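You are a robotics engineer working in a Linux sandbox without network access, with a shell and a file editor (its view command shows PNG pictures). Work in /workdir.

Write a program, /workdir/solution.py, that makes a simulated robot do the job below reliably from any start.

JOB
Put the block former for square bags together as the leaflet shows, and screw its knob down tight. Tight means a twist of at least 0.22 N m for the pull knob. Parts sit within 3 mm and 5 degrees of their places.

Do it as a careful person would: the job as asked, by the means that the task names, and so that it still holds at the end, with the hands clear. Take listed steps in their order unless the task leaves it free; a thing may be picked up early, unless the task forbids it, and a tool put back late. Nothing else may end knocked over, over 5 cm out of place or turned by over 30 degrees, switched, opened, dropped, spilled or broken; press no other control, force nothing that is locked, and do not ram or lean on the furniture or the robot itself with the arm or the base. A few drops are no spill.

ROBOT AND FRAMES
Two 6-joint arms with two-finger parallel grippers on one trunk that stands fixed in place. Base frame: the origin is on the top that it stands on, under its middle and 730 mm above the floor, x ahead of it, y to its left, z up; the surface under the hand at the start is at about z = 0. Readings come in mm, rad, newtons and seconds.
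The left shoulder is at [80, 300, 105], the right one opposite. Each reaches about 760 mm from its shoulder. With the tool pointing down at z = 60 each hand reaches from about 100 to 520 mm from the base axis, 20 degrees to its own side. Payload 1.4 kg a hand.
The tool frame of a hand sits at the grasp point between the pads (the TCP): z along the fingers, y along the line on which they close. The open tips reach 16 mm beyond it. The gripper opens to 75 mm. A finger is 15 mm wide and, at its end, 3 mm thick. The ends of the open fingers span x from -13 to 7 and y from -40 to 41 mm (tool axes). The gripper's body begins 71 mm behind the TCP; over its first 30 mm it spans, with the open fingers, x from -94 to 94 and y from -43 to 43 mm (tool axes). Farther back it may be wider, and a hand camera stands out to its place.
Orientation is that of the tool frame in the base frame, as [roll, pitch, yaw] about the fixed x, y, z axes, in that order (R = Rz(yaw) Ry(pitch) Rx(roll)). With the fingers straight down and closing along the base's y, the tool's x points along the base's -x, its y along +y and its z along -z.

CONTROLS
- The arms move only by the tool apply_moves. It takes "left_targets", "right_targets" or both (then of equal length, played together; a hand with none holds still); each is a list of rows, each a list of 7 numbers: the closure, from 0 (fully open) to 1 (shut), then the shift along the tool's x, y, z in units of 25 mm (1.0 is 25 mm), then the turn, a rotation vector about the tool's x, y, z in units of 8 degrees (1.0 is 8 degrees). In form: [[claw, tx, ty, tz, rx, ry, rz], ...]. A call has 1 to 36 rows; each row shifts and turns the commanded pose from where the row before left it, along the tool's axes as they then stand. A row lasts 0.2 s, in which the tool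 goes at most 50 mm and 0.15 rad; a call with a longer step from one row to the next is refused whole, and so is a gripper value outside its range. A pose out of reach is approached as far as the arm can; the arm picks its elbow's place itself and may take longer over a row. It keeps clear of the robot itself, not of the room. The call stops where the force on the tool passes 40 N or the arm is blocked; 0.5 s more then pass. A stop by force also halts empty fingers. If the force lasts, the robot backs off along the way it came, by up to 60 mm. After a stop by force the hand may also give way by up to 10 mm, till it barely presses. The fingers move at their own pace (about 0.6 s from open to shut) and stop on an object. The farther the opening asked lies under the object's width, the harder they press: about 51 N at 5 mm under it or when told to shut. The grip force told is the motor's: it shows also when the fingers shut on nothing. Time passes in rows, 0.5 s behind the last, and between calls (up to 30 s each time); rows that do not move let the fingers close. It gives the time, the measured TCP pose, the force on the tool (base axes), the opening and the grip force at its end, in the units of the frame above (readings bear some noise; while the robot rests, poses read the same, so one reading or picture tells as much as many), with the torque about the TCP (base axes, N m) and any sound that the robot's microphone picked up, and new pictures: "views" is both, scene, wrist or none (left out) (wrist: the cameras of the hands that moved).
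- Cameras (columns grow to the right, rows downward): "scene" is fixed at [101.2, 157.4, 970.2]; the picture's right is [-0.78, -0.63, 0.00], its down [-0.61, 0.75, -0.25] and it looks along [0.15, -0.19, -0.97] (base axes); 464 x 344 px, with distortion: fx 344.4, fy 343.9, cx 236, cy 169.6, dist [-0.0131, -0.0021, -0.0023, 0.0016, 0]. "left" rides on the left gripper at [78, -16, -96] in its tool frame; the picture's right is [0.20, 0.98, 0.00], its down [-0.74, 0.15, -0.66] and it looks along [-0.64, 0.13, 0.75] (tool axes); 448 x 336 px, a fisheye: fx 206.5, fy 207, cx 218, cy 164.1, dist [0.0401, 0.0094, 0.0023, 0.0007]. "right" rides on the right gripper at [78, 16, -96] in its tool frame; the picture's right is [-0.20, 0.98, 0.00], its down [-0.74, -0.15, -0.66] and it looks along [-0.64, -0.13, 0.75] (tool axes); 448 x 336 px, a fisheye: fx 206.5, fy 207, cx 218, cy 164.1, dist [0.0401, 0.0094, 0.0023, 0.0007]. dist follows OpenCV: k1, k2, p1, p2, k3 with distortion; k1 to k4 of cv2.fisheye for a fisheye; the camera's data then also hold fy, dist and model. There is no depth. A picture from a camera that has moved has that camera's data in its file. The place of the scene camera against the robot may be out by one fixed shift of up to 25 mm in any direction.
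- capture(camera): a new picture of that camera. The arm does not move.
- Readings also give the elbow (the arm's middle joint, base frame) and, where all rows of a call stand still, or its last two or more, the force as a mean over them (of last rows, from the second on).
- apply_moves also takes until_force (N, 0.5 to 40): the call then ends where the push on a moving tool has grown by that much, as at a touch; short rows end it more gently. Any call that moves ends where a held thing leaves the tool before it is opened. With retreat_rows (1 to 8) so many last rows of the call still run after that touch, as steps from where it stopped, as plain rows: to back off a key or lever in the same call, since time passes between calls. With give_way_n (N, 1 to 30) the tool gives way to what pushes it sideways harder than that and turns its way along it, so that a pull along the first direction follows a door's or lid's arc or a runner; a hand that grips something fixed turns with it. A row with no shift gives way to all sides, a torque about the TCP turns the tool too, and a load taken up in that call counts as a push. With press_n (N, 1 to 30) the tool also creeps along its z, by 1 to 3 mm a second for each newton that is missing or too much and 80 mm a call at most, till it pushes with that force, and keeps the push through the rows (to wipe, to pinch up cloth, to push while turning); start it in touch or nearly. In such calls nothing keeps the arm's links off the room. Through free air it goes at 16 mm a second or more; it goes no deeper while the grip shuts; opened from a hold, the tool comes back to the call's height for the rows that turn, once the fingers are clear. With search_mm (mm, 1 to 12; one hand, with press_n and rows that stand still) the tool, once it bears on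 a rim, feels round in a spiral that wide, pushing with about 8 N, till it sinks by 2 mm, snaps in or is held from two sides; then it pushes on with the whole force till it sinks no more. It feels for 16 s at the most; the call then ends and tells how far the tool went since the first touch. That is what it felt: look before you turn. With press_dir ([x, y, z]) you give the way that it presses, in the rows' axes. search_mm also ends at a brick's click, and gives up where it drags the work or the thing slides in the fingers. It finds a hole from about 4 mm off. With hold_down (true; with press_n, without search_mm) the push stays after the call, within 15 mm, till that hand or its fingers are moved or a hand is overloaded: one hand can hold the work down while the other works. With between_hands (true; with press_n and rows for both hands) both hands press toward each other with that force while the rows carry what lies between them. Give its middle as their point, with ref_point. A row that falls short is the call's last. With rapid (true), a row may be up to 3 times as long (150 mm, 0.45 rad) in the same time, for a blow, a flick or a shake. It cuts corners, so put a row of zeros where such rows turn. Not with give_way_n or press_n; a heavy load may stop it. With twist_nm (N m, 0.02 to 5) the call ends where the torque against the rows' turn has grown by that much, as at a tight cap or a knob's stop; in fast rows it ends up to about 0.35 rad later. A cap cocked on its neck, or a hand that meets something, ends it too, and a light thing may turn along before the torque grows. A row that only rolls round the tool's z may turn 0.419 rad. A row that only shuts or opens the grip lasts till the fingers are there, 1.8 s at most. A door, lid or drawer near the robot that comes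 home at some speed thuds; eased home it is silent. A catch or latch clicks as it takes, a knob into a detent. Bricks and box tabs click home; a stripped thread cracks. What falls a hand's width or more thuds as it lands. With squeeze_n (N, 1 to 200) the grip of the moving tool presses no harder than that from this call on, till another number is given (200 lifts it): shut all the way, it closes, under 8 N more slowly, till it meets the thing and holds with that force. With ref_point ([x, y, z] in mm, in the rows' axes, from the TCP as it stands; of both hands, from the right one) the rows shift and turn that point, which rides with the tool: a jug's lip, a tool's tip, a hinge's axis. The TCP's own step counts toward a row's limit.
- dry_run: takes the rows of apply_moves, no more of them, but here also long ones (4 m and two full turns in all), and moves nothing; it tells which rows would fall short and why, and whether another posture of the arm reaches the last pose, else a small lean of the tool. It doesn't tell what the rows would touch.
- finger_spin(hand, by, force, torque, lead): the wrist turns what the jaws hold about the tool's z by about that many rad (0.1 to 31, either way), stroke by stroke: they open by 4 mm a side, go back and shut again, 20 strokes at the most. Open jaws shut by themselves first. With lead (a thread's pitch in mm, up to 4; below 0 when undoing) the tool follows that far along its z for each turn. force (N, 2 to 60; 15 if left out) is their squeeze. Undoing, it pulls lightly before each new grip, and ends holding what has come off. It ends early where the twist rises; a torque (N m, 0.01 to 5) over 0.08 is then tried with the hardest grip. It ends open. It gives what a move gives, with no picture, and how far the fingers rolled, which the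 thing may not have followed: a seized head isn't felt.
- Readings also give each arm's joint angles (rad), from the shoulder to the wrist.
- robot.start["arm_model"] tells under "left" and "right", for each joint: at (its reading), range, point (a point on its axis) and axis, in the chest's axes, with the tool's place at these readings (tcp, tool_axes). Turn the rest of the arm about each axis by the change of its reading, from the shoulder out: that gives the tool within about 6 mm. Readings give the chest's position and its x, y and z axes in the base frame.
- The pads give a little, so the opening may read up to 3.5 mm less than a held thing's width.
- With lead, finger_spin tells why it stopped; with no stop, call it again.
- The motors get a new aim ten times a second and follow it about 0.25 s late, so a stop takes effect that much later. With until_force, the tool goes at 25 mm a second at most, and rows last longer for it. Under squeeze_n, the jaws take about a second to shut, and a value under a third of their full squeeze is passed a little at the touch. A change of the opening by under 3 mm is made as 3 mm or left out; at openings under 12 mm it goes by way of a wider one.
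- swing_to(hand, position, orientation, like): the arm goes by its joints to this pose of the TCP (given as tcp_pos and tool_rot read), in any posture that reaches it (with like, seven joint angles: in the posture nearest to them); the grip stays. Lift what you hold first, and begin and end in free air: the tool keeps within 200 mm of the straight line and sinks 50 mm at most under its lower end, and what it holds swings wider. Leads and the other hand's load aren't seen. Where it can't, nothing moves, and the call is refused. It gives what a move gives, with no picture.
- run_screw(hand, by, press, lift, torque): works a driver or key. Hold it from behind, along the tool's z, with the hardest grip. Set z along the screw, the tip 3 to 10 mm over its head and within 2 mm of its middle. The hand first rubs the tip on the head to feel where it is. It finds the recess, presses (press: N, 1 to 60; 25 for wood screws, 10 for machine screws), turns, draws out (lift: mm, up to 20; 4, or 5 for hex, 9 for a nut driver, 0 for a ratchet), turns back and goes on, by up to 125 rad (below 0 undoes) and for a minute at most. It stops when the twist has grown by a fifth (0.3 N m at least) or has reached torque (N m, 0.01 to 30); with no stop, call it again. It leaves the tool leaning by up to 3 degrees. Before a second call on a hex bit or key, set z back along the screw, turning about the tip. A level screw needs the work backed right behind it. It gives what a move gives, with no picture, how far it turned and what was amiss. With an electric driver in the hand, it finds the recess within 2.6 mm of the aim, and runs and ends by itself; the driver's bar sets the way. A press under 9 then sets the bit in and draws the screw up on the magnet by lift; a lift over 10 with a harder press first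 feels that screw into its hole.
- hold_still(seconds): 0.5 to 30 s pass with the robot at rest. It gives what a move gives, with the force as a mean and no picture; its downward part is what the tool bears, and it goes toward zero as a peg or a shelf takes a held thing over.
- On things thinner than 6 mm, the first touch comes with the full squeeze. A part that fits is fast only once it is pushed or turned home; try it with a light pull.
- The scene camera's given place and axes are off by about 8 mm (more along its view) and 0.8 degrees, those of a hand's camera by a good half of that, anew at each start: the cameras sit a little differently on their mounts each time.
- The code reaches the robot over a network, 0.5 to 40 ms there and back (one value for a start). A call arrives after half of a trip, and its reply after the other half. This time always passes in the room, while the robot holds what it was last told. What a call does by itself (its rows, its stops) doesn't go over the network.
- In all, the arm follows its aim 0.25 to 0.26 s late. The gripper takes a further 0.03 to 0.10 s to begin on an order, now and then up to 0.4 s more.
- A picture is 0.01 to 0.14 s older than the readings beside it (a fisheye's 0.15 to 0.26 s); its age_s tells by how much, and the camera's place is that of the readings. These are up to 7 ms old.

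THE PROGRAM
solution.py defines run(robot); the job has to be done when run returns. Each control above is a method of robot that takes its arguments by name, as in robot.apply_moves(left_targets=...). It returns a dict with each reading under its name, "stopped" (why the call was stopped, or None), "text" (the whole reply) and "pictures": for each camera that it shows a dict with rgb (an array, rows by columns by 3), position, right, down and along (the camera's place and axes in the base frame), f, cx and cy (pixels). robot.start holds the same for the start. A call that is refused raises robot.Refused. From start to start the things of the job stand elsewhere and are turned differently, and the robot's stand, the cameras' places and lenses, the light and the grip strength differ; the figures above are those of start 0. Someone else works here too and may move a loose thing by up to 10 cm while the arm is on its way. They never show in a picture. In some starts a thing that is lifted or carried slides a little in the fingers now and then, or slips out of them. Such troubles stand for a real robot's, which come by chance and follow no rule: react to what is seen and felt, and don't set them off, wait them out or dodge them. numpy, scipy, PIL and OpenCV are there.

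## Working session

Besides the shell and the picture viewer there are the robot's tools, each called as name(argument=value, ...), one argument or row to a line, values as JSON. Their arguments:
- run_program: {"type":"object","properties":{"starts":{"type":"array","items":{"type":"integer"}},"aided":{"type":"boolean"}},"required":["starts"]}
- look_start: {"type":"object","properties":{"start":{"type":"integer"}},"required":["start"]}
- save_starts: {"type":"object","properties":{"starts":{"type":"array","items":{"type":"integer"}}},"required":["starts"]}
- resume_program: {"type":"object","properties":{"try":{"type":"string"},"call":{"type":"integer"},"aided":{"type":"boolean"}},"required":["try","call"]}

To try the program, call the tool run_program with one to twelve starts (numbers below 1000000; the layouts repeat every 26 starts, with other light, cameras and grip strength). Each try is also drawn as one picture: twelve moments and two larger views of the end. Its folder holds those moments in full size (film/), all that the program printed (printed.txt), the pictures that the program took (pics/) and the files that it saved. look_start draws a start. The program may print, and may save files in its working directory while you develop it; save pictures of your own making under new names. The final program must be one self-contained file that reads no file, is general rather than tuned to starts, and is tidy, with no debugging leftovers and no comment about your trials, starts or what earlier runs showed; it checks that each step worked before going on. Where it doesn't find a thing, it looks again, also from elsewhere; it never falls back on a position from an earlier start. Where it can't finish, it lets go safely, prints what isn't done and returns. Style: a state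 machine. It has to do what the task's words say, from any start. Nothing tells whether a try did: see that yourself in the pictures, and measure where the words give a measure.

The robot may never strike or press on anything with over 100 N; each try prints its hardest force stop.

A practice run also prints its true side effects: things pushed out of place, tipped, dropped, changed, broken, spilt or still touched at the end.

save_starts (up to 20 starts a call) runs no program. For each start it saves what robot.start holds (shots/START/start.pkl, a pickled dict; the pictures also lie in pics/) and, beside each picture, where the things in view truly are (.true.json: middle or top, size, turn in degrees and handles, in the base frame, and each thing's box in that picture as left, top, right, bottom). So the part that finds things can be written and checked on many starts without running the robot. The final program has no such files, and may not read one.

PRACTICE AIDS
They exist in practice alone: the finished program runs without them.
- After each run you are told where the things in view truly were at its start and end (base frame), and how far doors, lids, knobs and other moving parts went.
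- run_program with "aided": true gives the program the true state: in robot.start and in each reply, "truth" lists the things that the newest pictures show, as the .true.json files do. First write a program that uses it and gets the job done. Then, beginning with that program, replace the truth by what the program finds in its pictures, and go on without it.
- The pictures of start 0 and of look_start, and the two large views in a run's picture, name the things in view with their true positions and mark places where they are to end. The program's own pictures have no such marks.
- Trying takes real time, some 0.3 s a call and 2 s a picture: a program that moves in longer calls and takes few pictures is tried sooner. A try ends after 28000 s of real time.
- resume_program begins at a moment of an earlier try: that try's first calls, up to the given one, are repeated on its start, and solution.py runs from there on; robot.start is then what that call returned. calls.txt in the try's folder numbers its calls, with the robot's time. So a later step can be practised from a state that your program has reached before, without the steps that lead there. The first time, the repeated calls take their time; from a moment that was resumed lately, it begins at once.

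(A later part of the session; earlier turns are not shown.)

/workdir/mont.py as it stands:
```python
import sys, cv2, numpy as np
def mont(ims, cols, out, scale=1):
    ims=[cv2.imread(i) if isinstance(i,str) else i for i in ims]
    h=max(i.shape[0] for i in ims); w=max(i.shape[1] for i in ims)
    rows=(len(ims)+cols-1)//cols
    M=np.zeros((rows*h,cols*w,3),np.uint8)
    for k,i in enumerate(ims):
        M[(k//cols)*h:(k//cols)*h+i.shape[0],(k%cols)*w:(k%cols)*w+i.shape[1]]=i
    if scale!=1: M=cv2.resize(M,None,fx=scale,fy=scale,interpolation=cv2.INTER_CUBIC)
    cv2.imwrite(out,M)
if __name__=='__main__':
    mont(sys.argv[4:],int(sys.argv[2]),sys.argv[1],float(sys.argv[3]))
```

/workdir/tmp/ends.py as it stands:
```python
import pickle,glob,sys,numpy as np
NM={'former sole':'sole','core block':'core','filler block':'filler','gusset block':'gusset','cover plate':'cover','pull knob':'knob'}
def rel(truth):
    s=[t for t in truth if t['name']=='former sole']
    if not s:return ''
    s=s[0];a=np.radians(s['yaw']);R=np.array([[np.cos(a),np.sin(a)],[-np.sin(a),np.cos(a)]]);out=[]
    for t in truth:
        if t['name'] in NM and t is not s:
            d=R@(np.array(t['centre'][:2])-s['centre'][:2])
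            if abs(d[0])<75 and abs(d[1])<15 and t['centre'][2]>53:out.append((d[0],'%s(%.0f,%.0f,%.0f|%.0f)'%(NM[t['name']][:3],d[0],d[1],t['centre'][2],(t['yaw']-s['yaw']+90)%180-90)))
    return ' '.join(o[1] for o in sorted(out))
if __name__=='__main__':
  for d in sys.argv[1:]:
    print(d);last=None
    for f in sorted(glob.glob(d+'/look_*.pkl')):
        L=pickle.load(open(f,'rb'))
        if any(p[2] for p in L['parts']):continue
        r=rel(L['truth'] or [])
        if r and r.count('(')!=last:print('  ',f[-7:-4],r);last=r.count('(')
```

```bash
cd /workdir && ls && wc -l src/*.py && cat solution.py && cat devload.py && cat devhooks.py && cat tmp/exp.py; ls runs | head -50
```

```text
__pycache__
cam.py
dev.py
devhooks.py
devload.py
kin.py
kinfit.py
kinfit2.py
meas.py
meas2.py
mont.py
pics
runs
shapes_dev.py
shots
solution.py
src
start0
t_kin.py
tmp
tri.py
    91 src/a_geometry.py
   257 src/b_shapes.py
    95 src/c_kinematics.py
   227 src/d_vision.py
    39 src/e_belief.py
   242 src/f_arm.py
   460 src/g_scene.py
   101 src/h_room.py
   249 src/i_planner.py
   525 src/j_job.py
  2286 total
exec(open('/workdir/devload.py').read())
exec(open('/workdir/devhooks.py').read())
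exec(open('/workdir/tmp/exp.py').read())
import glob,pickle,sys,time
sys.path.insert(0,'/workdir')
for _f in sorted(glob.glob('/workdir/src/*.py')):exec(compile(open(_f).read(),_f,'exec'))
np.set_printoptions(linewidth=200,suppress=True,precision=2)
NM={'former sole':'sole','core block':'core','filler block':'filler','gusset block':'gusset','cover plate':'cover','pull knob':'knob'}
from mont import mont
PAL=dict(table=(160,90,30),sole=(255,255,255),core=(90,190,255),filler=(30,30,200),gusset=(0,200,0),cover=(0,255,255),knob=(255,0,255))
def classim(p):return sum(v[...,None]*np.float32(PAL[k]) for k,v in p.shares.items()).astype(np.uint8)
import os,builtins
_T0=time.time();_LAY=pickle.load(open('/workdir/tmp/layouts.pkl','rb'))
DEV=dict(n=0,truth=None,t=0,calls=0,save=True,verbose=True)
def say(*a):
    with open('log.txt','a') as f:builtins.print('[%d t%.0f]'%(DEV['calls'],DEV['t']),*a,file=f)
def print(*a):say('>>',*a)
_call=Rig.call
def call(self,control,**k):
    r=_call(self,control,**k);DEV['calls']+=1;DEV['t']=r['t'];DEV['last']=r
    if r.get('pictures') and r.get('truth') is not None:DEV['truth']=r['truth']
    if 'out of reach' in r['text']:say('REACH',[l for l in r['text'].split('\n') if 'reach' in l])
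    if r['stopped'] or r.get('sound') or r.get('sounds') or 'heard' in r['text'] or 'sound' in r['text']:say('REPLY',control,r['stopped'],[l for l in r['text'].split('\n') if 'heard' in l])
    return r
Rig.call=call
_follow=Scene.follow;_locate=Sight.locate
def locate(self,*a,**k):
    m=_locate(self,*a,**k);DEV['m']=m;return m
Sight.locate=locate
def follow(self,sight,part,cs):
    DEV['m']=None;res=_follow(self,sight,part,cs);m=DEV['m']
    if m is not None and (part.holder or part.seat or m.range<260):DEV.setdefault('log',[]).append('%s%s%s s%.2f c%.2f u%.0f'%(part.kind[:3],'*' if part.holder else '=' if part.seat else '','' if part.sight is sight else ' FAIL',m.support,m.colour,m.surprise))
    return res
Scene.follow=follow
_admit=Scene.admit
def admit(self,sight,kind,m,cs):
    b=list(self.parts);_admit(self,sight,kind,m,cs);p=self.parts[-1]
    if p.match is m:DEV.setdefault('log',[]).append('%s %s%s up%s s%.2f c%.2f r%.0f'%('RE' if p in b else 'NEW',kind[:3],p.middle().round().astype(int).tolist(),p.frame[2,:3].round(1).tolist(),m.support,m.colour,m.range))
Scene.admit=admit
_forget=Scene.forget
def forget(self,part):say('  FORGET',part.kind,part.middle().round(),part.seat);_forget(self,part)
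Scene.forget=forget
_ff=Scene.find_former
def find_former(self,s,cs):
    b=self.seated['sole'].frame;_ff(self,s,cs);say('  FIND_FORMER',self.former_in(s),step_between(b,self.seated['sole'].frame)*[1,1,1,57,57,57])
Scene.find_former=find_former
_look=Scene.look;_pic=Arm.picture
def picture(self):
    p=_pic(self);DEV['pic']=p;return p
Arm.picture=picture
def draw(scene,s,rgb):
    im=cv2.resize(np.ascontiguousarray(rgb[...,::-1]),None,fx=2,fy=2,interpolation=cv2.INTER_CUBIC)
    im=np.clip(im*min(2.5,140/max(np.median(im),1)),0,255).astype(np.uint8)
    for p in scene.parts:
        v=EdgeView(s,p.shape,s.frame_of(p),scene.bodies(s,p)+[s.own_hand()])
        for x in v.pixels:cv2.circle(im,tuple(int(round((c*2+.5)*4)) for c in x),4,(0,255,0) if p.sight is s else (0,0,255),-1,cv2.LINE_AA,2)
    return im
def look(self,arm,search=False):
    DEV['log']=[];s=_look(self,arm,search);DEV['n']+=1
    if DEV['save']:cv2.imwrite('dbg_%03d.jpg'%DEV['n'],draw(self,s,DEV['pic']['rgb']),[cv2.IMWRITE_JPEG_QUALITY,85])
    extra=''
    if DEV.get('dump',True):pickle.dump(dict(pic=DEV['pic'],cast=arm.cast,opening=arm.opening,mount=arm.mount(),camera=s.camera(),parts=[(p.kind,s.frame_of(p),p.holder is arm,p.seat,p.sight is s) for p in self.parts],truth=DEV['truth']),open('look_%03d.pkl'%DEV['n'],'wb'))
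    if arm.load is not None and DEV['truth'] and JOB.move.seat not in(None,'sole') and SEATS[JOB.move.seat].anchor in self.seated:
        an=self.seated[SEATS[JOB.move.seat].anchor]
        def tr(p):
            c=[t for t in DEV['truth'] if NM.get(t['name'])==p.kind]
            return min(c,key=lambda t:length(p.middle()-t['centre'])) if c else None
        a,b=tr(an),tr(arm.load)
        if a and b and length((arm.load.middle()-an.middle())[:2])<130:
            Rm=an.frame[:3,:3].T;dy=a['yaw']*DEG-yaw_of(an.frame);Rt=Rm@rotation((0,0,-wrap(dy,SYMMETRY[an.kind])))
            extra='est %s yaw %.1f | true %s yaw %.0f tilt %s'%((Rm@(arm.load.middle()-an.middle())).round(1),wrap(yaw_of(arm.load.where())-yaw_of(an.frame),np.pi)/DEG,(Rt@(np.array(b['centre'])-a['centre'])).round(1),(b['yaw']-a['yaw']+90)%180-90,b['tilt'])
    if DEV['verbose']:say('look',DEV['n'],arm.side[0],', '.join(DEV['log']),extra)
    return s
Scene.look=look
_settle=Arm.settle
def settle(self,goal,tol,point):
    DEV['gl']=[];DEV['point']=point;_settle(self,goal,tol,point)
    if DEV['verbose']:say('  settle miss %.1f'%self.miss(goal,point),' '.join('%g,%g,%g'%tuple(g) for g in DEV['gl']))
Arm.settle=settle
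_creep=Arm.creep;_glide=Arm.glide
def glide(self,goal,*a,**k):
    _glide(self,goal,*a,**k);p=DEV.get('point',np.zeros(3));DEV.setdefault('gl',[]).append((carry(self.tool(),p)-carry(self.tool(goal),p)).round(1).tolist())
Arm.glide=glide
def creep(self,poses,point=np.zeros(3),*a,**k):
    DEV['gl']=[];DEV['point']=point;r=_creep(self,poses,point,*a,**k)
    if DEV['verbose']:say('  creep',r,len(poses),' '.join('%g,%g,%g'%tuple(g) for g in DEV['gl']))
    return r
Arm.creep=creep
_send=Arm.send;JL=[]
def send(self,rows,**k):
    b=self.joints;r=_send(self,rows,**k);JL.append(dict(side=self.side,before=b,after=self.joints,cmd=self.chain.solve(self.command),rows=len(rows),load=self.load and self.load.kind,tau=self.chain.gravity(self.joints),call=DEV['calls'],force=r[self.side+'_force'],moment=r[self.side+'_moment']));return r
Arm.send=send

import types
_mod=types.ModuleType('devjob');sys.modules['devjob']=_mod
for _k,_v in list(globals().items()):
    if isinstance(_v,type) and _k in('Job','Rig','Arm','Chain','Belief','Scene','Part','Planner','Shape','Grasp','Move','Seat','Match','EdgeView','Picture','Sight'):
        _v.__module__='devjob';setattr(_mod,_k,_v)
class _P(pickle.Pickler):
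    def persistent_id(self,o):
        if o is DEV.get('robot'):return 'robot'
        if isinstance(o,Sight):return 'none'
        if isinstance(o,Picture):return 'overview'
        if isinstance(o,Shape):
            for k,v in SHAPES.items():
                if v is o:return 'shape:'+k
class _U(pickle.Unpickler):
    def persistent_load(self,i):
        if i.startswith('shape:'):return SHAPES[i[6:]]
        if i=='overview':return Picture(DEV['overview'],colour_cast(DEV['overview']['rgb']))
        return DEV['robot'] if i=='robot' else None
def load_job(name,call,robot=None):
    DEV['robot']=robot or object();f=sorted(glob.glob('/workdir/runs/%s/job_%03d_*.pkl'%(name,call)))[-1]
    DEV['overview']=pickle.load(open('/workdir/runs/%s/overview.pkl'%name,'rb'))
    job,state,n=_U(open(f,'rb')).load();DEV['calls']=call;DEV['n']=n
    return job,getattr(job,state)
_step=Job.step
def step(self,state):
    DEV['steps']=DEV.get('steps',0)+1
    if state.__name__!='survey':_P(open('job_%03d_%03d_%s.pkl'%(DEV['calls'],DEV['steps'],state.__name__),'wb')).dump((self,state.__name__,DEV['n']))
    if DEV['verbose']:say('STATE',state.__name__)
    nxt=_step(self,state);n=state.__name__
    if n=='insert' and self.arm.load:say('  inserted',self.part.kind,'left %.1f'%self.height_left(),'misses',self.misses)
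    if n in('release','inspect','tighten') and self.scene.seated:say('  MISFIT',' '.join('%s%s'%(k[:1]+SEATS[k].kind[:3],self.scene.misfit(k).round(1).tolist()) for k in self.scene.seated if k!='sole'),'| TRUE',rel(DEV['truth'] or []))
    if n in('wind','tighten'):say('  wound %.0f twist %.2f'%(self.wound/DEG,self.twist))
    return nxt
exec(open('/workdir/tmp/ends.py').read().split("if __name__")[0])
Job.step=step
def begin(robot):
    global JOB
    DEV['robot']=robot
    if robot.start['t']>0.5:
        name,call=open('/workdir/tmp/resume.txt').read().split()[:2];JOB,state=load_job(name,int(call),robot)
    else:
        JOB=Job(robot);state=JOB.survey;DEV['overview']=robot.start['pictures']['scene']
    pickle.dump(DEV['overview'],open('overview.pkl','wb'))
    return JOB,state
def run(robot):
    job,state=begin(robot)
    try:job.run(state)
    except Exception:
        import traceback;say('CRASH',traceback.format_exc());raise
    finally:pickle.dump(JL,open('joints.pkl','wb'))
    say('real %.0f s cpu %.0f'%(time.time()-_T0,time.process_time()))
002_start1
004_start0
005_start26
006_start13
007_start7
008_start19
009_start0
010_start0
011_start0
011_start10
011_start25
012_start12
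012_start14
012_start16
012_start17
012_start19
012_start20
012_start21
012_start24
012_start4
012_start5
012_start7
012_start8
023_start29
023_start30
023_start32
023_start35
023_start37
023_start38
023_start39
023_start40
023_start41
023_start42
023_start43
023_start44
```

```bash
cd /workdir && cat src/j_job.py
```

```text
# ----------------------------------------------------------------------------
# The job, as a state machine: each state does one thing, checks it and names the next
# ----------------------------------------------------------------------------
# Postures (bearing, radius, height, lean, roll) from which the hand cameras look over the table;
# the first ones are high and turned inward, so they are safe before anything is known of the room
FIRST_VIEWS = [(5, 230, 335, 42), (45, 230, 335, 42)]
MORE_VIEWS = [(35, 230, 280, 30), (60, 190, 190, 10, 30), (10, 200, 205, 14), (-10, 230, 280, 30),
              (-35, 200, 205, 14), (-20, 200, 190, 15, 80), (-35, 230, 335, 42)]
PARKING = [(-35, 230, 335, 42), (-25, 190, 335, 42), (-10, 180, 335, 42), (5, 180, 335, 42)]
SEARCH_POINTS = np.array([(x, y, 20.0) for x in (130, 310, 490) for y in (-440, -220, 0, 220, 440)])
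MOST_TROUBLES, MOST_MOVES = 24, 60
# mm over the rim at which a part is lined up, and where to aim (along, aside) after each miss
GAP = 4.5
AIMS = np.array([(0, 0), (0, 0), (0, 1.1), (0, -1.1), (1.1, 0), (-0.9, 0)])
# How far a dovetail is held outward, so that the blocks' faces clear each other
OUTWARD = {'filler': 1.3, 'gusset': 1.0}
# mm aside, mm up and degrees by which a part may be off before it is put home again
TOLERANCE = np.array([2.4, 2.2, 3.5])
THREAD_PITCH = 1.25
KNOB_GRIP, KNOB_OPENING = aimed((0, 0, 25), 0.0, 16 * DEG), 56.0
# N m: what the wrist reads while the knob runs free, and the twist beyond that which is aimed for
IDLE_TWIST, TIGHT_TWIST = 0.12, 0.42


class Job:
    def __init__(self, robot):
        self.rig = Rig(robot)
        self.scene = Scene(self.rig)
        self.planner = Planner(self.scene)
        self.move, self.arm, self.part = None, self.rig.arms[0], None
        self.troubles = self.moves = self.misses = self.vain_searches = 0
        self.refits, self.inspected = collections.Counter(), False
        self.focus, self.eyes = np.array([300.0, 0.0, 20.0]), []
        self.seat_turn, self.grip, self.wound, self.twist = np.eye(4), KNOB_GRIP, 0.0, 0.0

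    def run(self, state):
        while state:
            state = self.step(state)
        self.report()

    def step(self, state):
        try:
            return state()
        except (Trouble, np.linalg.LinAlgError) as trouble:
            print(f'{state.__name__}: {trouble}')
            self.troubles += 1
            if state == self.abandon:
                return None
            return self.recover if self.troubles < MOST_TROUBLES + 4 else self.abandon

    def report(self):
        undone = [f'the {name} is not in place' for name in self.scene.free_seats()]
        undone += [f'the {name} does not sit right' for name in self.scene.seated if (self.scene.misfit(name) > (3, 3, 5)).any()]
        undone += ['the knob is not tight'] * (self.twist < TIGHT_TWIST)
        print('Not done: ' + '; '.join(undone) if undone else
              f'The former is put together, and its knob is tight with {self.twist:.2f} N m.')

    # Moving about
    def travel(self, arm, goal):
        arm.get_in_step()
        path = Room(self.scene, arm).route(goal)
        path[-1] = goal + arm.lead_for(goal - ([arm.joints] + path)[-2])
        arm.follow([joints for joints in path for _ in range(2)], pace=24.0 if arm.load else 30.0)

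    def park(self, arm):
        postures = np.array([arm.posture(*posture) for posture in PARKING])
        gaps = Room(self.scene, arm, with_other=False).clearance(postures, arm.opening)[:, 0]
        goal = postures[np.minimum(gaps, 1.5 * MARGIN).argmax()]
        if np.abs(goal - arm.joints).max() > 0.15:
            self.travel(arm, goal)

    def back_off(self, arm):
        """Draw the hand back along its fingers, as far as there is room behind it."""
        tool = arm.tool()
        path = np.nan_to_num([arm.eased(tool @ shift(z=-back)) for back in (0, NEAR / 2, NEAR, HOVER)])
        gaps = Room(self.scene, arm, []).clearance(path, arm.opening)[:, 0]
        free = np.cumprod((arm.chain.slack(path) > 0) & (gaps > min(gaps[0], 10) - 3)).astype(bool)
        if free[1]:
            arm.follow(list(path[free][1:] + arm.lead.mean(0)), pace=16.0)

    def look_at(self, target):
        """A search in a close picture of a point, taken from where none was taken lately."""
        options = []
        for arm in self.rig.arms:
            for joints, eye in zip(*Room(self.scene, arm, with_other=False).viewpoints(target)):
                novelty = min([length(eye - other) for other in self.eyes[-8:]] + [220])
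                options.append((novelty - 0.1 * length((joints - arm.joints) * JOINT_TRAVEL), arm, joints, eye))
        if not options:
            return None
        _, arm, joints, eye = max(options, key=lambda option: option[0])
        self.eyes.append(eye)
        self.park(arm.other)
        self.travel(arm, joints)
        return self.scene.look(arm, search=True)

    def best_turn(self, frame, rise=LIFT):
        """Of the poses that the part's symmetry makes equal, the one that suits the chosen grasp."""
        room = Room(self.scene, self.arm, [part for part in self.scene.parts if part is not self.part], with_other=False)
        costs = grasp_costs(room, self.part.kind, frame, [self.move.grasp], rise).ravel()
        if np.isinf(costs.min()):
            return most_like(self.part.kind, frame, self.part.where()), False
        return (frame @ alike(self.part.kind))[costs.argmin()], True

    # Finding the parts
    def survey(self):
        """Rise, check each camera against its fingers, and find the leaflet, the wall and the first parts."""
        scene = self.scene
        scene.sights = [Sight(arm, self.rig.robot.start['pictures'][arm.side]) for arm in self.rig.arms]
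        scene.find_leaflet(anew=True)
        for arm in self.rig.arms:
            tool = arm.tool()
            heights = np.linspace(15, FIRST_VIEWS[0][2] - tool[2, 3], 9)
            arm.follow([arm.eased(shift(z=height) @ tool) for height in heights] + [arm.posture(*FIRST_VIEWS[0])])
        for arm in self.rig.arms:
            for view in FIRST_VIEWS:
                arm.follow([arm.posture(*view)])
                scene.sights.append(Sight(arm, arm.picture()))
            arm.follow([arm.posture(*PARKING[-1])])
            if not any(scene.measure_mount(sight) for sight in scene.sights[::-1] if sight.arm is arm):
                print(f'the {arm.side} camera could not be checked against the fingers')
        scene.find_leaflet(anew=True)
        for sight in scene.sights:
            scene.study(sight)
        scene.find_leaflet()
        scene.map_table()
        return self.look_around

    def look_around(self):
        scene = self.scene
        for arm in self.rig.arms:
            self.park(arm.other)
            for view in MORE_VIEWS:
                goal = arm.posture(*view)
                if arm.chain.slack(goal) > 0.02 and Room(scene, arm).clearance(goal[None], arm.opening)[0, 0] > MARGIN:
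                    self.travel(arm, goal)
                    scene.sights.append(scene.look(arm, search=True))
                    scene.find_wall()
        scene.map_table()
        scene.sights = []
        return self.plan

    def seek(self):
        """Look over the table piece by piece, from where things went wrong outward, till no part is missing."""
        self.scene.shaken = True
        self.vain_searches += 1
        for target in sorted(SEARCH_POINTS, key=lambda point: length(point - self.focus)):
            if self.look_at(target) and not self.scene.missing():
                self.vain_searches = 0
                break
        return self.plan

    def inspect(self):
        """Before the cover goes on: see from two sides how the blocks stand on the sole."""
        self.scene.jostle(1.5, 1.0)
        for side in (50, -50):
            self.look_at(carry(self.planner.site, (side, 0, 30)))
        self.inspected = True
        return self.plan

    # Deciding what to do next
    def plan(self):
        scene, planner = self.scene, self.planner
        wanted = [SEATS[name].kind for name in scene.free_seats()]
        self.part, self.misses, self.moves = scene.seated.get('knob'), 0, self.moves + 1
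        if self.twist >= TIGHT_TWIST or self.troubles >= MOST_TROUBLES or self.moves > MOST_MOVES:
            return self.finish
        if not wanted:
            return self.reach_knob
        if scene.missing() and self.vain_searches < (1 if scene.loose(wanted[0]) else 3):
            return self.seek
        if not scene.loose(wanted[0]):
            print(f'a {wanted[0]} is nowhere to be found')
            return self.finish
        if scene.seated:
            planner.site = scene.seated['sole'].frame
        elif planner.site is None:
            planner.choose_site()
        if wanted[0] == 'cover' and not self.inspected:
            return self.inspect
        self.move = self.refit(wanted[0]) or planner.next_move(wanted[0])
        self.arm, self.part = self.move.arm, self.move.part
        print(f'the {self.arm.side} hand takes the {self.part.kind} to ' + ('its seat' if self.move.seat else 'a free spot'))
        return self.approach

    def refit(self, next_kind):
        """The move that puts a part home again, if one of the last to go in does not sit right."""
        for name in list(self.scene.seated)[1:][-2 if next_kind == 'cover' else -1:]:
            aside, up, angle = self.scene.misfit(name) > TOLERANCE
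            if (up or next_kind in ('cover', 'knob') and (aside or angle)) and self.refits[name] < 2:
                print(f'the {name} does not sit right')
                self.refits[name] += 1
                return self.planner.refit(name)
        return None

    # Taking a part
    def approach(self):
        arm, part, grasp = self.arm, self.part, self.move.grasp
        self.park(arm.other)
        arm.set_opening(grasp.opening)
        part.frame = planned = self.best_turn(part.frame)[0]
        self.travel(arm, arm.eased(planned @ grasp.tool @ shift(z=-HOVER)))
        part.nearest = np.inf
        sight = self.scene.look(arm, search=True)
        if part not in self.scene.parts:
            self.focus = part.middle()
            return self.plan
        if part.sight is not sight:
            raise Trouble(f'the {part.kind} is not seen where it should be')
        moved = step_between(planned, part.frame)
        if length(moved[:3]) < 20 and length(moved[3:]) < 18 * DEG and self.best_turn(part.frame)[1]:
            return self.grasp
        self.planner.shun(self.move, 1.0)
        return self.plan

    def grasp(self):
        arm, part, grasp = self.arm, self.part, self.move.grasp
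        entered = part.seat and SEATS[part.seat].slide > 50
        arm.creep([part.frame @ grasp.tool @ shift(z=-back) for back in (NEAR + 15, NEAR)], pace=10.0)
        if self.scene.look(arm) is not part.sight:
            raise Trouble(f'the {part.kind} is no longer seen')
        goal = part.frame @ grasp.tool
        if not arm.creep([goal @ shift(z=-back) for back in (26, 15, 6, 0)], give=7.0):
            raise Trouble(f'the hand met something on its way to the {part.kind}')
        arm.set_opening(0.0)
        if not -5.0 < arm.opening - grasp.width < 4.0:
            raise Trouble(f'the jaws did not shut on the {part.kind} as they should')
        self.scene.take(part, arm)
        tool = arm.tool()
        arm.creep([shift(z=height) @ tool for height in (14, 28)], learning=0.01, pace=8.0)
        self.check_load()
        if self.move.seat in (None, 'sole'):
            return self.set_down
        self.seat_turn = np.eye(4)
        frame = self.seat_frame()
        chosen = most_like(part.kind, frame, part.where()) if entered else self.best_turn(frame, SEATS[self.move.seat].slide + 12)[0]
        self.seat_turn = inverse(frame) @ chosen
        return self.insert if entered else self.bring

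    def check_load(self):
        sight = self.scene.look(self.arm)
        if sight is not self.part.sight:
            raise Trouble(f'the {self.part.kind} is not seen in the hand')
        if length(step_between(inverse(self.part.frame), self.move.grasp.tool)[3:]) > 25 * DEG:
            raise Trouble(f'the {self.part.kind} has swung round in the hand')
        return sight

    # Setting a part down on the table
    def set_down(self):
        arm, part = self.arm, self.part
        spot = self.best_turn(self.planner.site if self.move.seat else self.move.spot)[0]
        self.travel(arm, arm.eased(shift(z=28) @ spot @ inverse(part.frame)))
        self.scene.look(arm)
        goal = spot @ inverse(part.frame)
        arm.creep([shift(z=height) @ goal for height in (16, 9, 3)], give=10.0, learning=0.008)
        arm.creep([shift(z=-3) @ goal], learning=0.0)
        return self.release

    def release(self):
        arm, part, name = self.arm, self.part, self.move.seat
        arm.relax()
        left = abs(part.where()[2, 3] - SEATS[name].place[2, 3]) if name else 0.0
        arm.set_opening(self.move.grasp.opening)
        self.scene.let_go(arm, name)
        if name:
            self.scene.jostle(3.0, 2.0)
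            self.rig.belief.fade(part.slot, 1, spread_of((0, 0, left / 2 if SEATS[name].anchor else 0), 0))
            self.inspected = name in ('cover', 'knob')
        self.back_off(arm)
        if self.scene.look(arm, search=not name) is not part.sight:
            raise Trouble(f'the {part.kind} is not seen where it was put')
        return self.plan

    # Fitting a part into its seat
    def seat_frame(self, squared=0.0):
        """The seat as the neighbouring part offers it, or (squared 1) where it belongs on the sole."""
        seat, seated = SEATS[self.move.seat], self.scene.seated
        frame = seated[seat.anchor].frame @ inverse(SEATS[seat.anchor].place) @ seat.place
        place = most_like(seat.kind, seated['sole'].frame @ seat.place, frame)
        return frame @ nudge(squared * step_between(frame, place) * (0, 1, 0, 0, 0, 1))

    def over_seat(self, height, offset=(0.0, 0.0), squared=0.0):
        """The tool pose that holds the part this far over its seat, and this far along and aside."""
        return self.seat_frame(squared) @ shift(*offset, height) @ self.seat_turn @ inverse(self.part.frame)

    def aim(self):
        kind = self.part.kind
        return (OUTWARD[kind], 0) + AIMS[self.misses] if kind in OUTWARD else 1.4 * AIMS[self.misses]

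    def bring(self):
        """Hold the part beside its seat, where one picture shows both."""
        arm, seat = self.arm, SEATS[self.move.seat]
        room = Room(self.scene, arm)

        def ease(offset):
            joints = np.nan_to_num(arm.solve(self.over_seat(seat.slide + 12, offset)))
            return min(arm.chain.slack(joints), 0.15) + min(room.clearance(joints[None], arm.opening, self.part)[0, 0], 15) / 100

        beside = max((0, 60.0), (0, -60.0), key=ease)
        self.scene.jostle(1.5, 1.0)
        sights = []
        for height in (seat.slide + 30, seat.slide + 12):
            self.travel(arm, arm.eased(self.over_seat(height, beside)))
            sights.append(self.check_load())
        if not any(map(self.scene.former_in, sights)):
            raise Trouble('the former is not seen where it should be')
        arm.creep([self.over_seat(seat.slide + 26, offset) for offset in (beside, self.aim())], pace=14.0)
        return self.align

    def align(self):
        arm, seat = self.arm, SEATS[self.move.seat]
        arm.creep([self.over_seat(seat.slide + 14, self.aim())])
        for _ in range(6):
            arm.settle(self.over_seat(seat.slide + GAP, self.aim()), 0.5, self.foot())
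            if self.check_load().former_missed:
                return self.try_again
            if arm.miss(self.over_seat(seat.slide + GAP, self.aim()), self.foot()) < 0.8:
                break
        return self.start_thread if seat.kind == 'knob' else self.insert

    def foot(self):
        """The middle of the held part's lower end, in the tool frame."""
        return (self.part.frame @ inverse(self.seat_turn))[:3, 3]

    def height_left(self):
        return carry(self.arm.tool(), self.foot())[2] - SEATS[self.move.seat].place[2, 3]

    def insert(self):
        """Feel the part in, slide it down, and on the way steer it to its place on the sole."""
        arm, seat, foot = self.arm, SEATS[self.move.seat], self.foot()
        entry = seat.slide - np.array([2, 7, 12, 18])
        heights = [*entry[entry > 5], *np.arange(entry[-1] - 13, 8, -13.0), 3, -2, -7]
        depths = [seat.slide - height for height in heights if height < self.height_left() + 2]
        outward = np.array([OUTWARD.get(seat.kind, 0), 0])
        poses = [self.over_seat(seat.slide - depth, self.aim() * np.interp(depth, (8, 25), (1, 0))
                                - outward * np.interp(depth, (25, 45), (0, 0.5)),
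                                np.interp(depth / seat.slide, (0.25, 0.7), (0, 1))) for depth in depths]
        lead, feeling = arm.lead.copy(), sum(depth <= 18 for depth in depths)
        if not feeling or arm.creep(poses[:feeling], foot, 4.0, 0.001, 2.0):
            arm.creep(poses[feeling:], foot, 5.0, 0.002)
        if 4 < self.height_left() < seat.slide - 8:
            arm.relax()
            tool, left = arm.tool(), self.height_left()
            arm.creep([shift(z=-drop) @ tool for drop in np.linspace(6, left + 6, int(left / 10) + 2)], foot, 8.0, 0.0)
        arm.lead[:] = lead
        return self.release if self.height_left() < seat.slide - 12 else self.try_again

    def try_again(self):
        self.misses += 1
        self.arm.creep([shift(z=max(SEATS[self.move.seat].slide - self.height_left(), 0) + 10) @ self.arm.tool()])
        self.scene.jostle(3.0, 2.0)
        if self.misses >= len(AIMS):
            raise Trouble(f'the {self.part.kind} does not go in')
        return self.bring

    # Screwing the knob down
    def on_knob(self, angle, height=None):
        """The tool pose that holds the knob, turned by this angle about the stud."""
        height = max(SEATS['knob'].slide - 0.5 - THREAD_PITCH * self.wound / (2 * np.pi), 0) if height is None else height
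        return self.seat_frame() @ upright(0, 0, angle, height) @ self.seat_turn @ self.grip

    def knob_angle(self):
        return yaw_of(inverse(self.seat_frame()) @ self.arm.tool() @ inverse(self.seat_turn @ self.grip))

    def swing(self):
        """The angles of the longest clockwise stroke that the arm can make with ease."""
        angles = np.arange(360, -360, -6) * DEG
        joints = np.nan_to_num(self.arm.solve(np.array([self.on_knob(angle) for angle in angles])))
        gaps = Room(self.scene, self.arm, self.scene.loose()).clearance(joints, KNOB_OPENING)[:, 0]
        able = (self.arm.chain.slack(joints) > 0.09) & (gaps > 10)
        runs = [angles[run] for run in np.split(np.arange(len(able)), np.flatnonzero(np.diff(able)) + 1) if able[run[0]]]
        runs = [run for run in runs if len(run) > 3]
        if not runs:
            raise Trouble('the knob cannot be turned where the former stands')
        run = min(runs, key=lambda run: abs(run.mean()))
        spare = max(len(run) - 24, 0) // 2
        return run[spare:len(run) - spare]

    def start_thread(self):
        """Set the knob on the stud and turn it; if the thread has taken, it holds against a light pull."""
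        arm, top, aim = self.arm, SEATS['knob'].slide, pose(self.seat_frame()[:3, :2] @ self.aim())
        self.grip, self.wound = inverse(self.part.frame), 0.0
        arm.creep([aim @ self.on_knob(0, top + gap) for gap in (2, -1, -3)], learning=0.001, pace=2.0)
        angles = np.linspace(0, min(self.swing()[-1], -20 * DEG), 12)
        arm.sweep([aim @ self.on_knob(angle, top - 1) for angle in angles], push=4.0)
        arm.relax()
        before = arm.tool()
        arm.creep([shift(z=7) @ before], learning=0.0)
        if arm.tool()[2, 3] - before[2, 3] > 4.0:
            return self.try_again
        arm.creep([before], learning=0.0)
        self.let_knob_go()
        self.scene.let_go(arm, 'knob')
        self.grip, self.wound = KNOB_GRIP, -angles[-1]
        return self.wind

    def reach_knob(self):
        """Come back, with open jaws, to the knob that stands on the stud."""
        arm, self.grip = self.arm, KNOB_GRIP
        self.park(arm.other)
        arm.set_opening(KNOB_OPENING)
        angle = self.swing()[0]
        self.travel(arm, arm.eased(self.on_knob(angle) @ shift(z=-HOVER)))
        self.scene.jostle(3.0, 3.0)
        if not self.scene.former_in(self.scene.look(arm)):
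            raise Trouble('the former is not seen where it should be')
        if not arm.creep([self.on_knob(angle) @ shift(z=-back) for back in (NEAR, 20, 10, 2)], give=7.0):
            raise Trouble('the hand met something on its way to the knob')
        return self.wind

    def let_knob_go(self):
        self.arm.relax()
        self.arm.set_opening(KNOB_OPENING)
        self.arm.get_in_step()

    def grip_knob(self, angle):
        """Swing the open jaws back round the knob, see where the former now stands, and shut them."""
        arm = self.arm
        now = angle - (angle - self.knob_angle() + 1) % (2 * np.pi) + 1
        arm.sweep([shift(z=2) @ self.on_knob(each) for each in np.linspace(now, angle, 14)])
        self.scene.jostle(2.0, 3.0)
        if not self.scene.former_in(self.scene.look(arm)):
            raise Trouble('the former is not seen under the hand')
        arm.settle(self.on_knob(angle), 1.5, np.zeros(3))
        arm.set_opening(0.0)
        if abs(arm.opening - self.move.grasp.width) > 3:
            raise Trouble('the jaws did not shut on the knob')

    def wind(self):
        """One stroke of the knob; the twist rises when it comes down on the cover."""
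        angles = self.swing()
        self.grip_knob(angles[0])
        try:
            self.arm.sweep([self.on_knob(angle) for angle in angles], push=3.0, twist_nm=0.16)
            snug = self.arm.twist > IDLE_TWIST + 0.14
        except Stopped:
            snug = True
        self.wound += max(abs(wrap(angles[0] - self.knob_angle())), 30 * DEG)
        self.let_knob_go()
        if self.wound > 2 * np.pi * (SEATS['knob'].slide / THREAD_PITCH + 4):
            raise Trouble('the knob turns without coming down')
        return self.tighten if snug else self.wind

    def tighten(self):
        """Bearing down keeps the former from turning along until the twist is high enough."""
        arm, angles = self.arm, self.swing()
        angle, push = angles[len(angles) // 3], 10.0
        self.grip_knob(angle)
        for _ in range(12):
            arm.sweep([self.on_knob(angle - step * DEG) for step in range(4)], push)
            angle -= 3 * DEG
            if arm.twist > IDLE_TWIST + TIGHT_TWIST:
                break
            push = min(push + 2.5, 25.0)
        self.twist = arm.twist - IDLE_TWIST
        self.let_knob_go()
        if self.twist < TIGHT_TWIST:
            return self.wind
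        self.back_off(arm)
        self.scene.jostle(2.0, 3.0)
        self.scene.look(arm)
        return self.finish

    # When something has gone wrong
    def recover(self):
        """Find out whether the hand still holds its part, and get it free of things."""
        arm, part = self.arm, self.part
        self.scene.shaken = True
        arm.get_in_step()
        if not part:
            return self.seek
        self.planner.shun(self.move, 3.0)
        if arm.load:
            arm.set_opening(0.0)
            if arm.opening > self.move.grasp.width - 8:
                return self.release if self.has_entered() else self.put_away
            print(f'the {part.kind} has slipped out of the hand')
            self.scene.let_go(arm)
        arm.relax()
        arm.set_opening(self.move.grasp.opening)
        self.back_off(arm)
        return self.review

    def has_entered(self):
        if self.move.seat in (None, 'sole'):
            return False
        foot = carry(inverse(self.seat_frame()) @ self.arm.tool(), self.foot())
        return length(foot[:2]) < 5 and foot[2] < SEATS[self.move.seat].slide - (-1 if self.part.kind == 'knob' else 12)

    def put_away(self):
        self.move = self.planner.put_away(self.part, self.arm, self.move.grasp)
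        self.arm.creep([shift(z=15) @ self.arm.tool()])
        return self.set_down

    def review(self):
        """Look from several sides at where the part should be; if it is not seen there, it is not there."""
        scene, part, seen = self.scene, self.part, False
        self.focus = part.middle()
        if scene.seated:
            scene.jostle(3.0, 2.0)
        for _ in range(4):
            sight = self.look_at(self.focus)
            seen |= sight is not None and part.sight is sight
            if not scene.missing() and (seen or part not in scene.parts):
                break
        if not seen:
            scene.forget(part)
        return self.plan

    def abandon(self):
        """Nothing else works: lower what the hand holds until it bears, and let go."""
        arm, tool = self.arm, self.arm.tool()
        if arm.load and tool[2, 3] > 25:
            arm.creep([shift(z=-drop) @ tool for drop in np.arange(8, tool[2, 3] - 15, 8)], give=6.0)
        arm.relax()
        arm.set_opening(FULL_OPENING)
        self.back_off(arm)

    def finish(self):
        for arm in (self.arm, self.arm.other):
            self.park(arm)


def run(robot):
    job = Job(robot)
    job.run(job.survey)
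```

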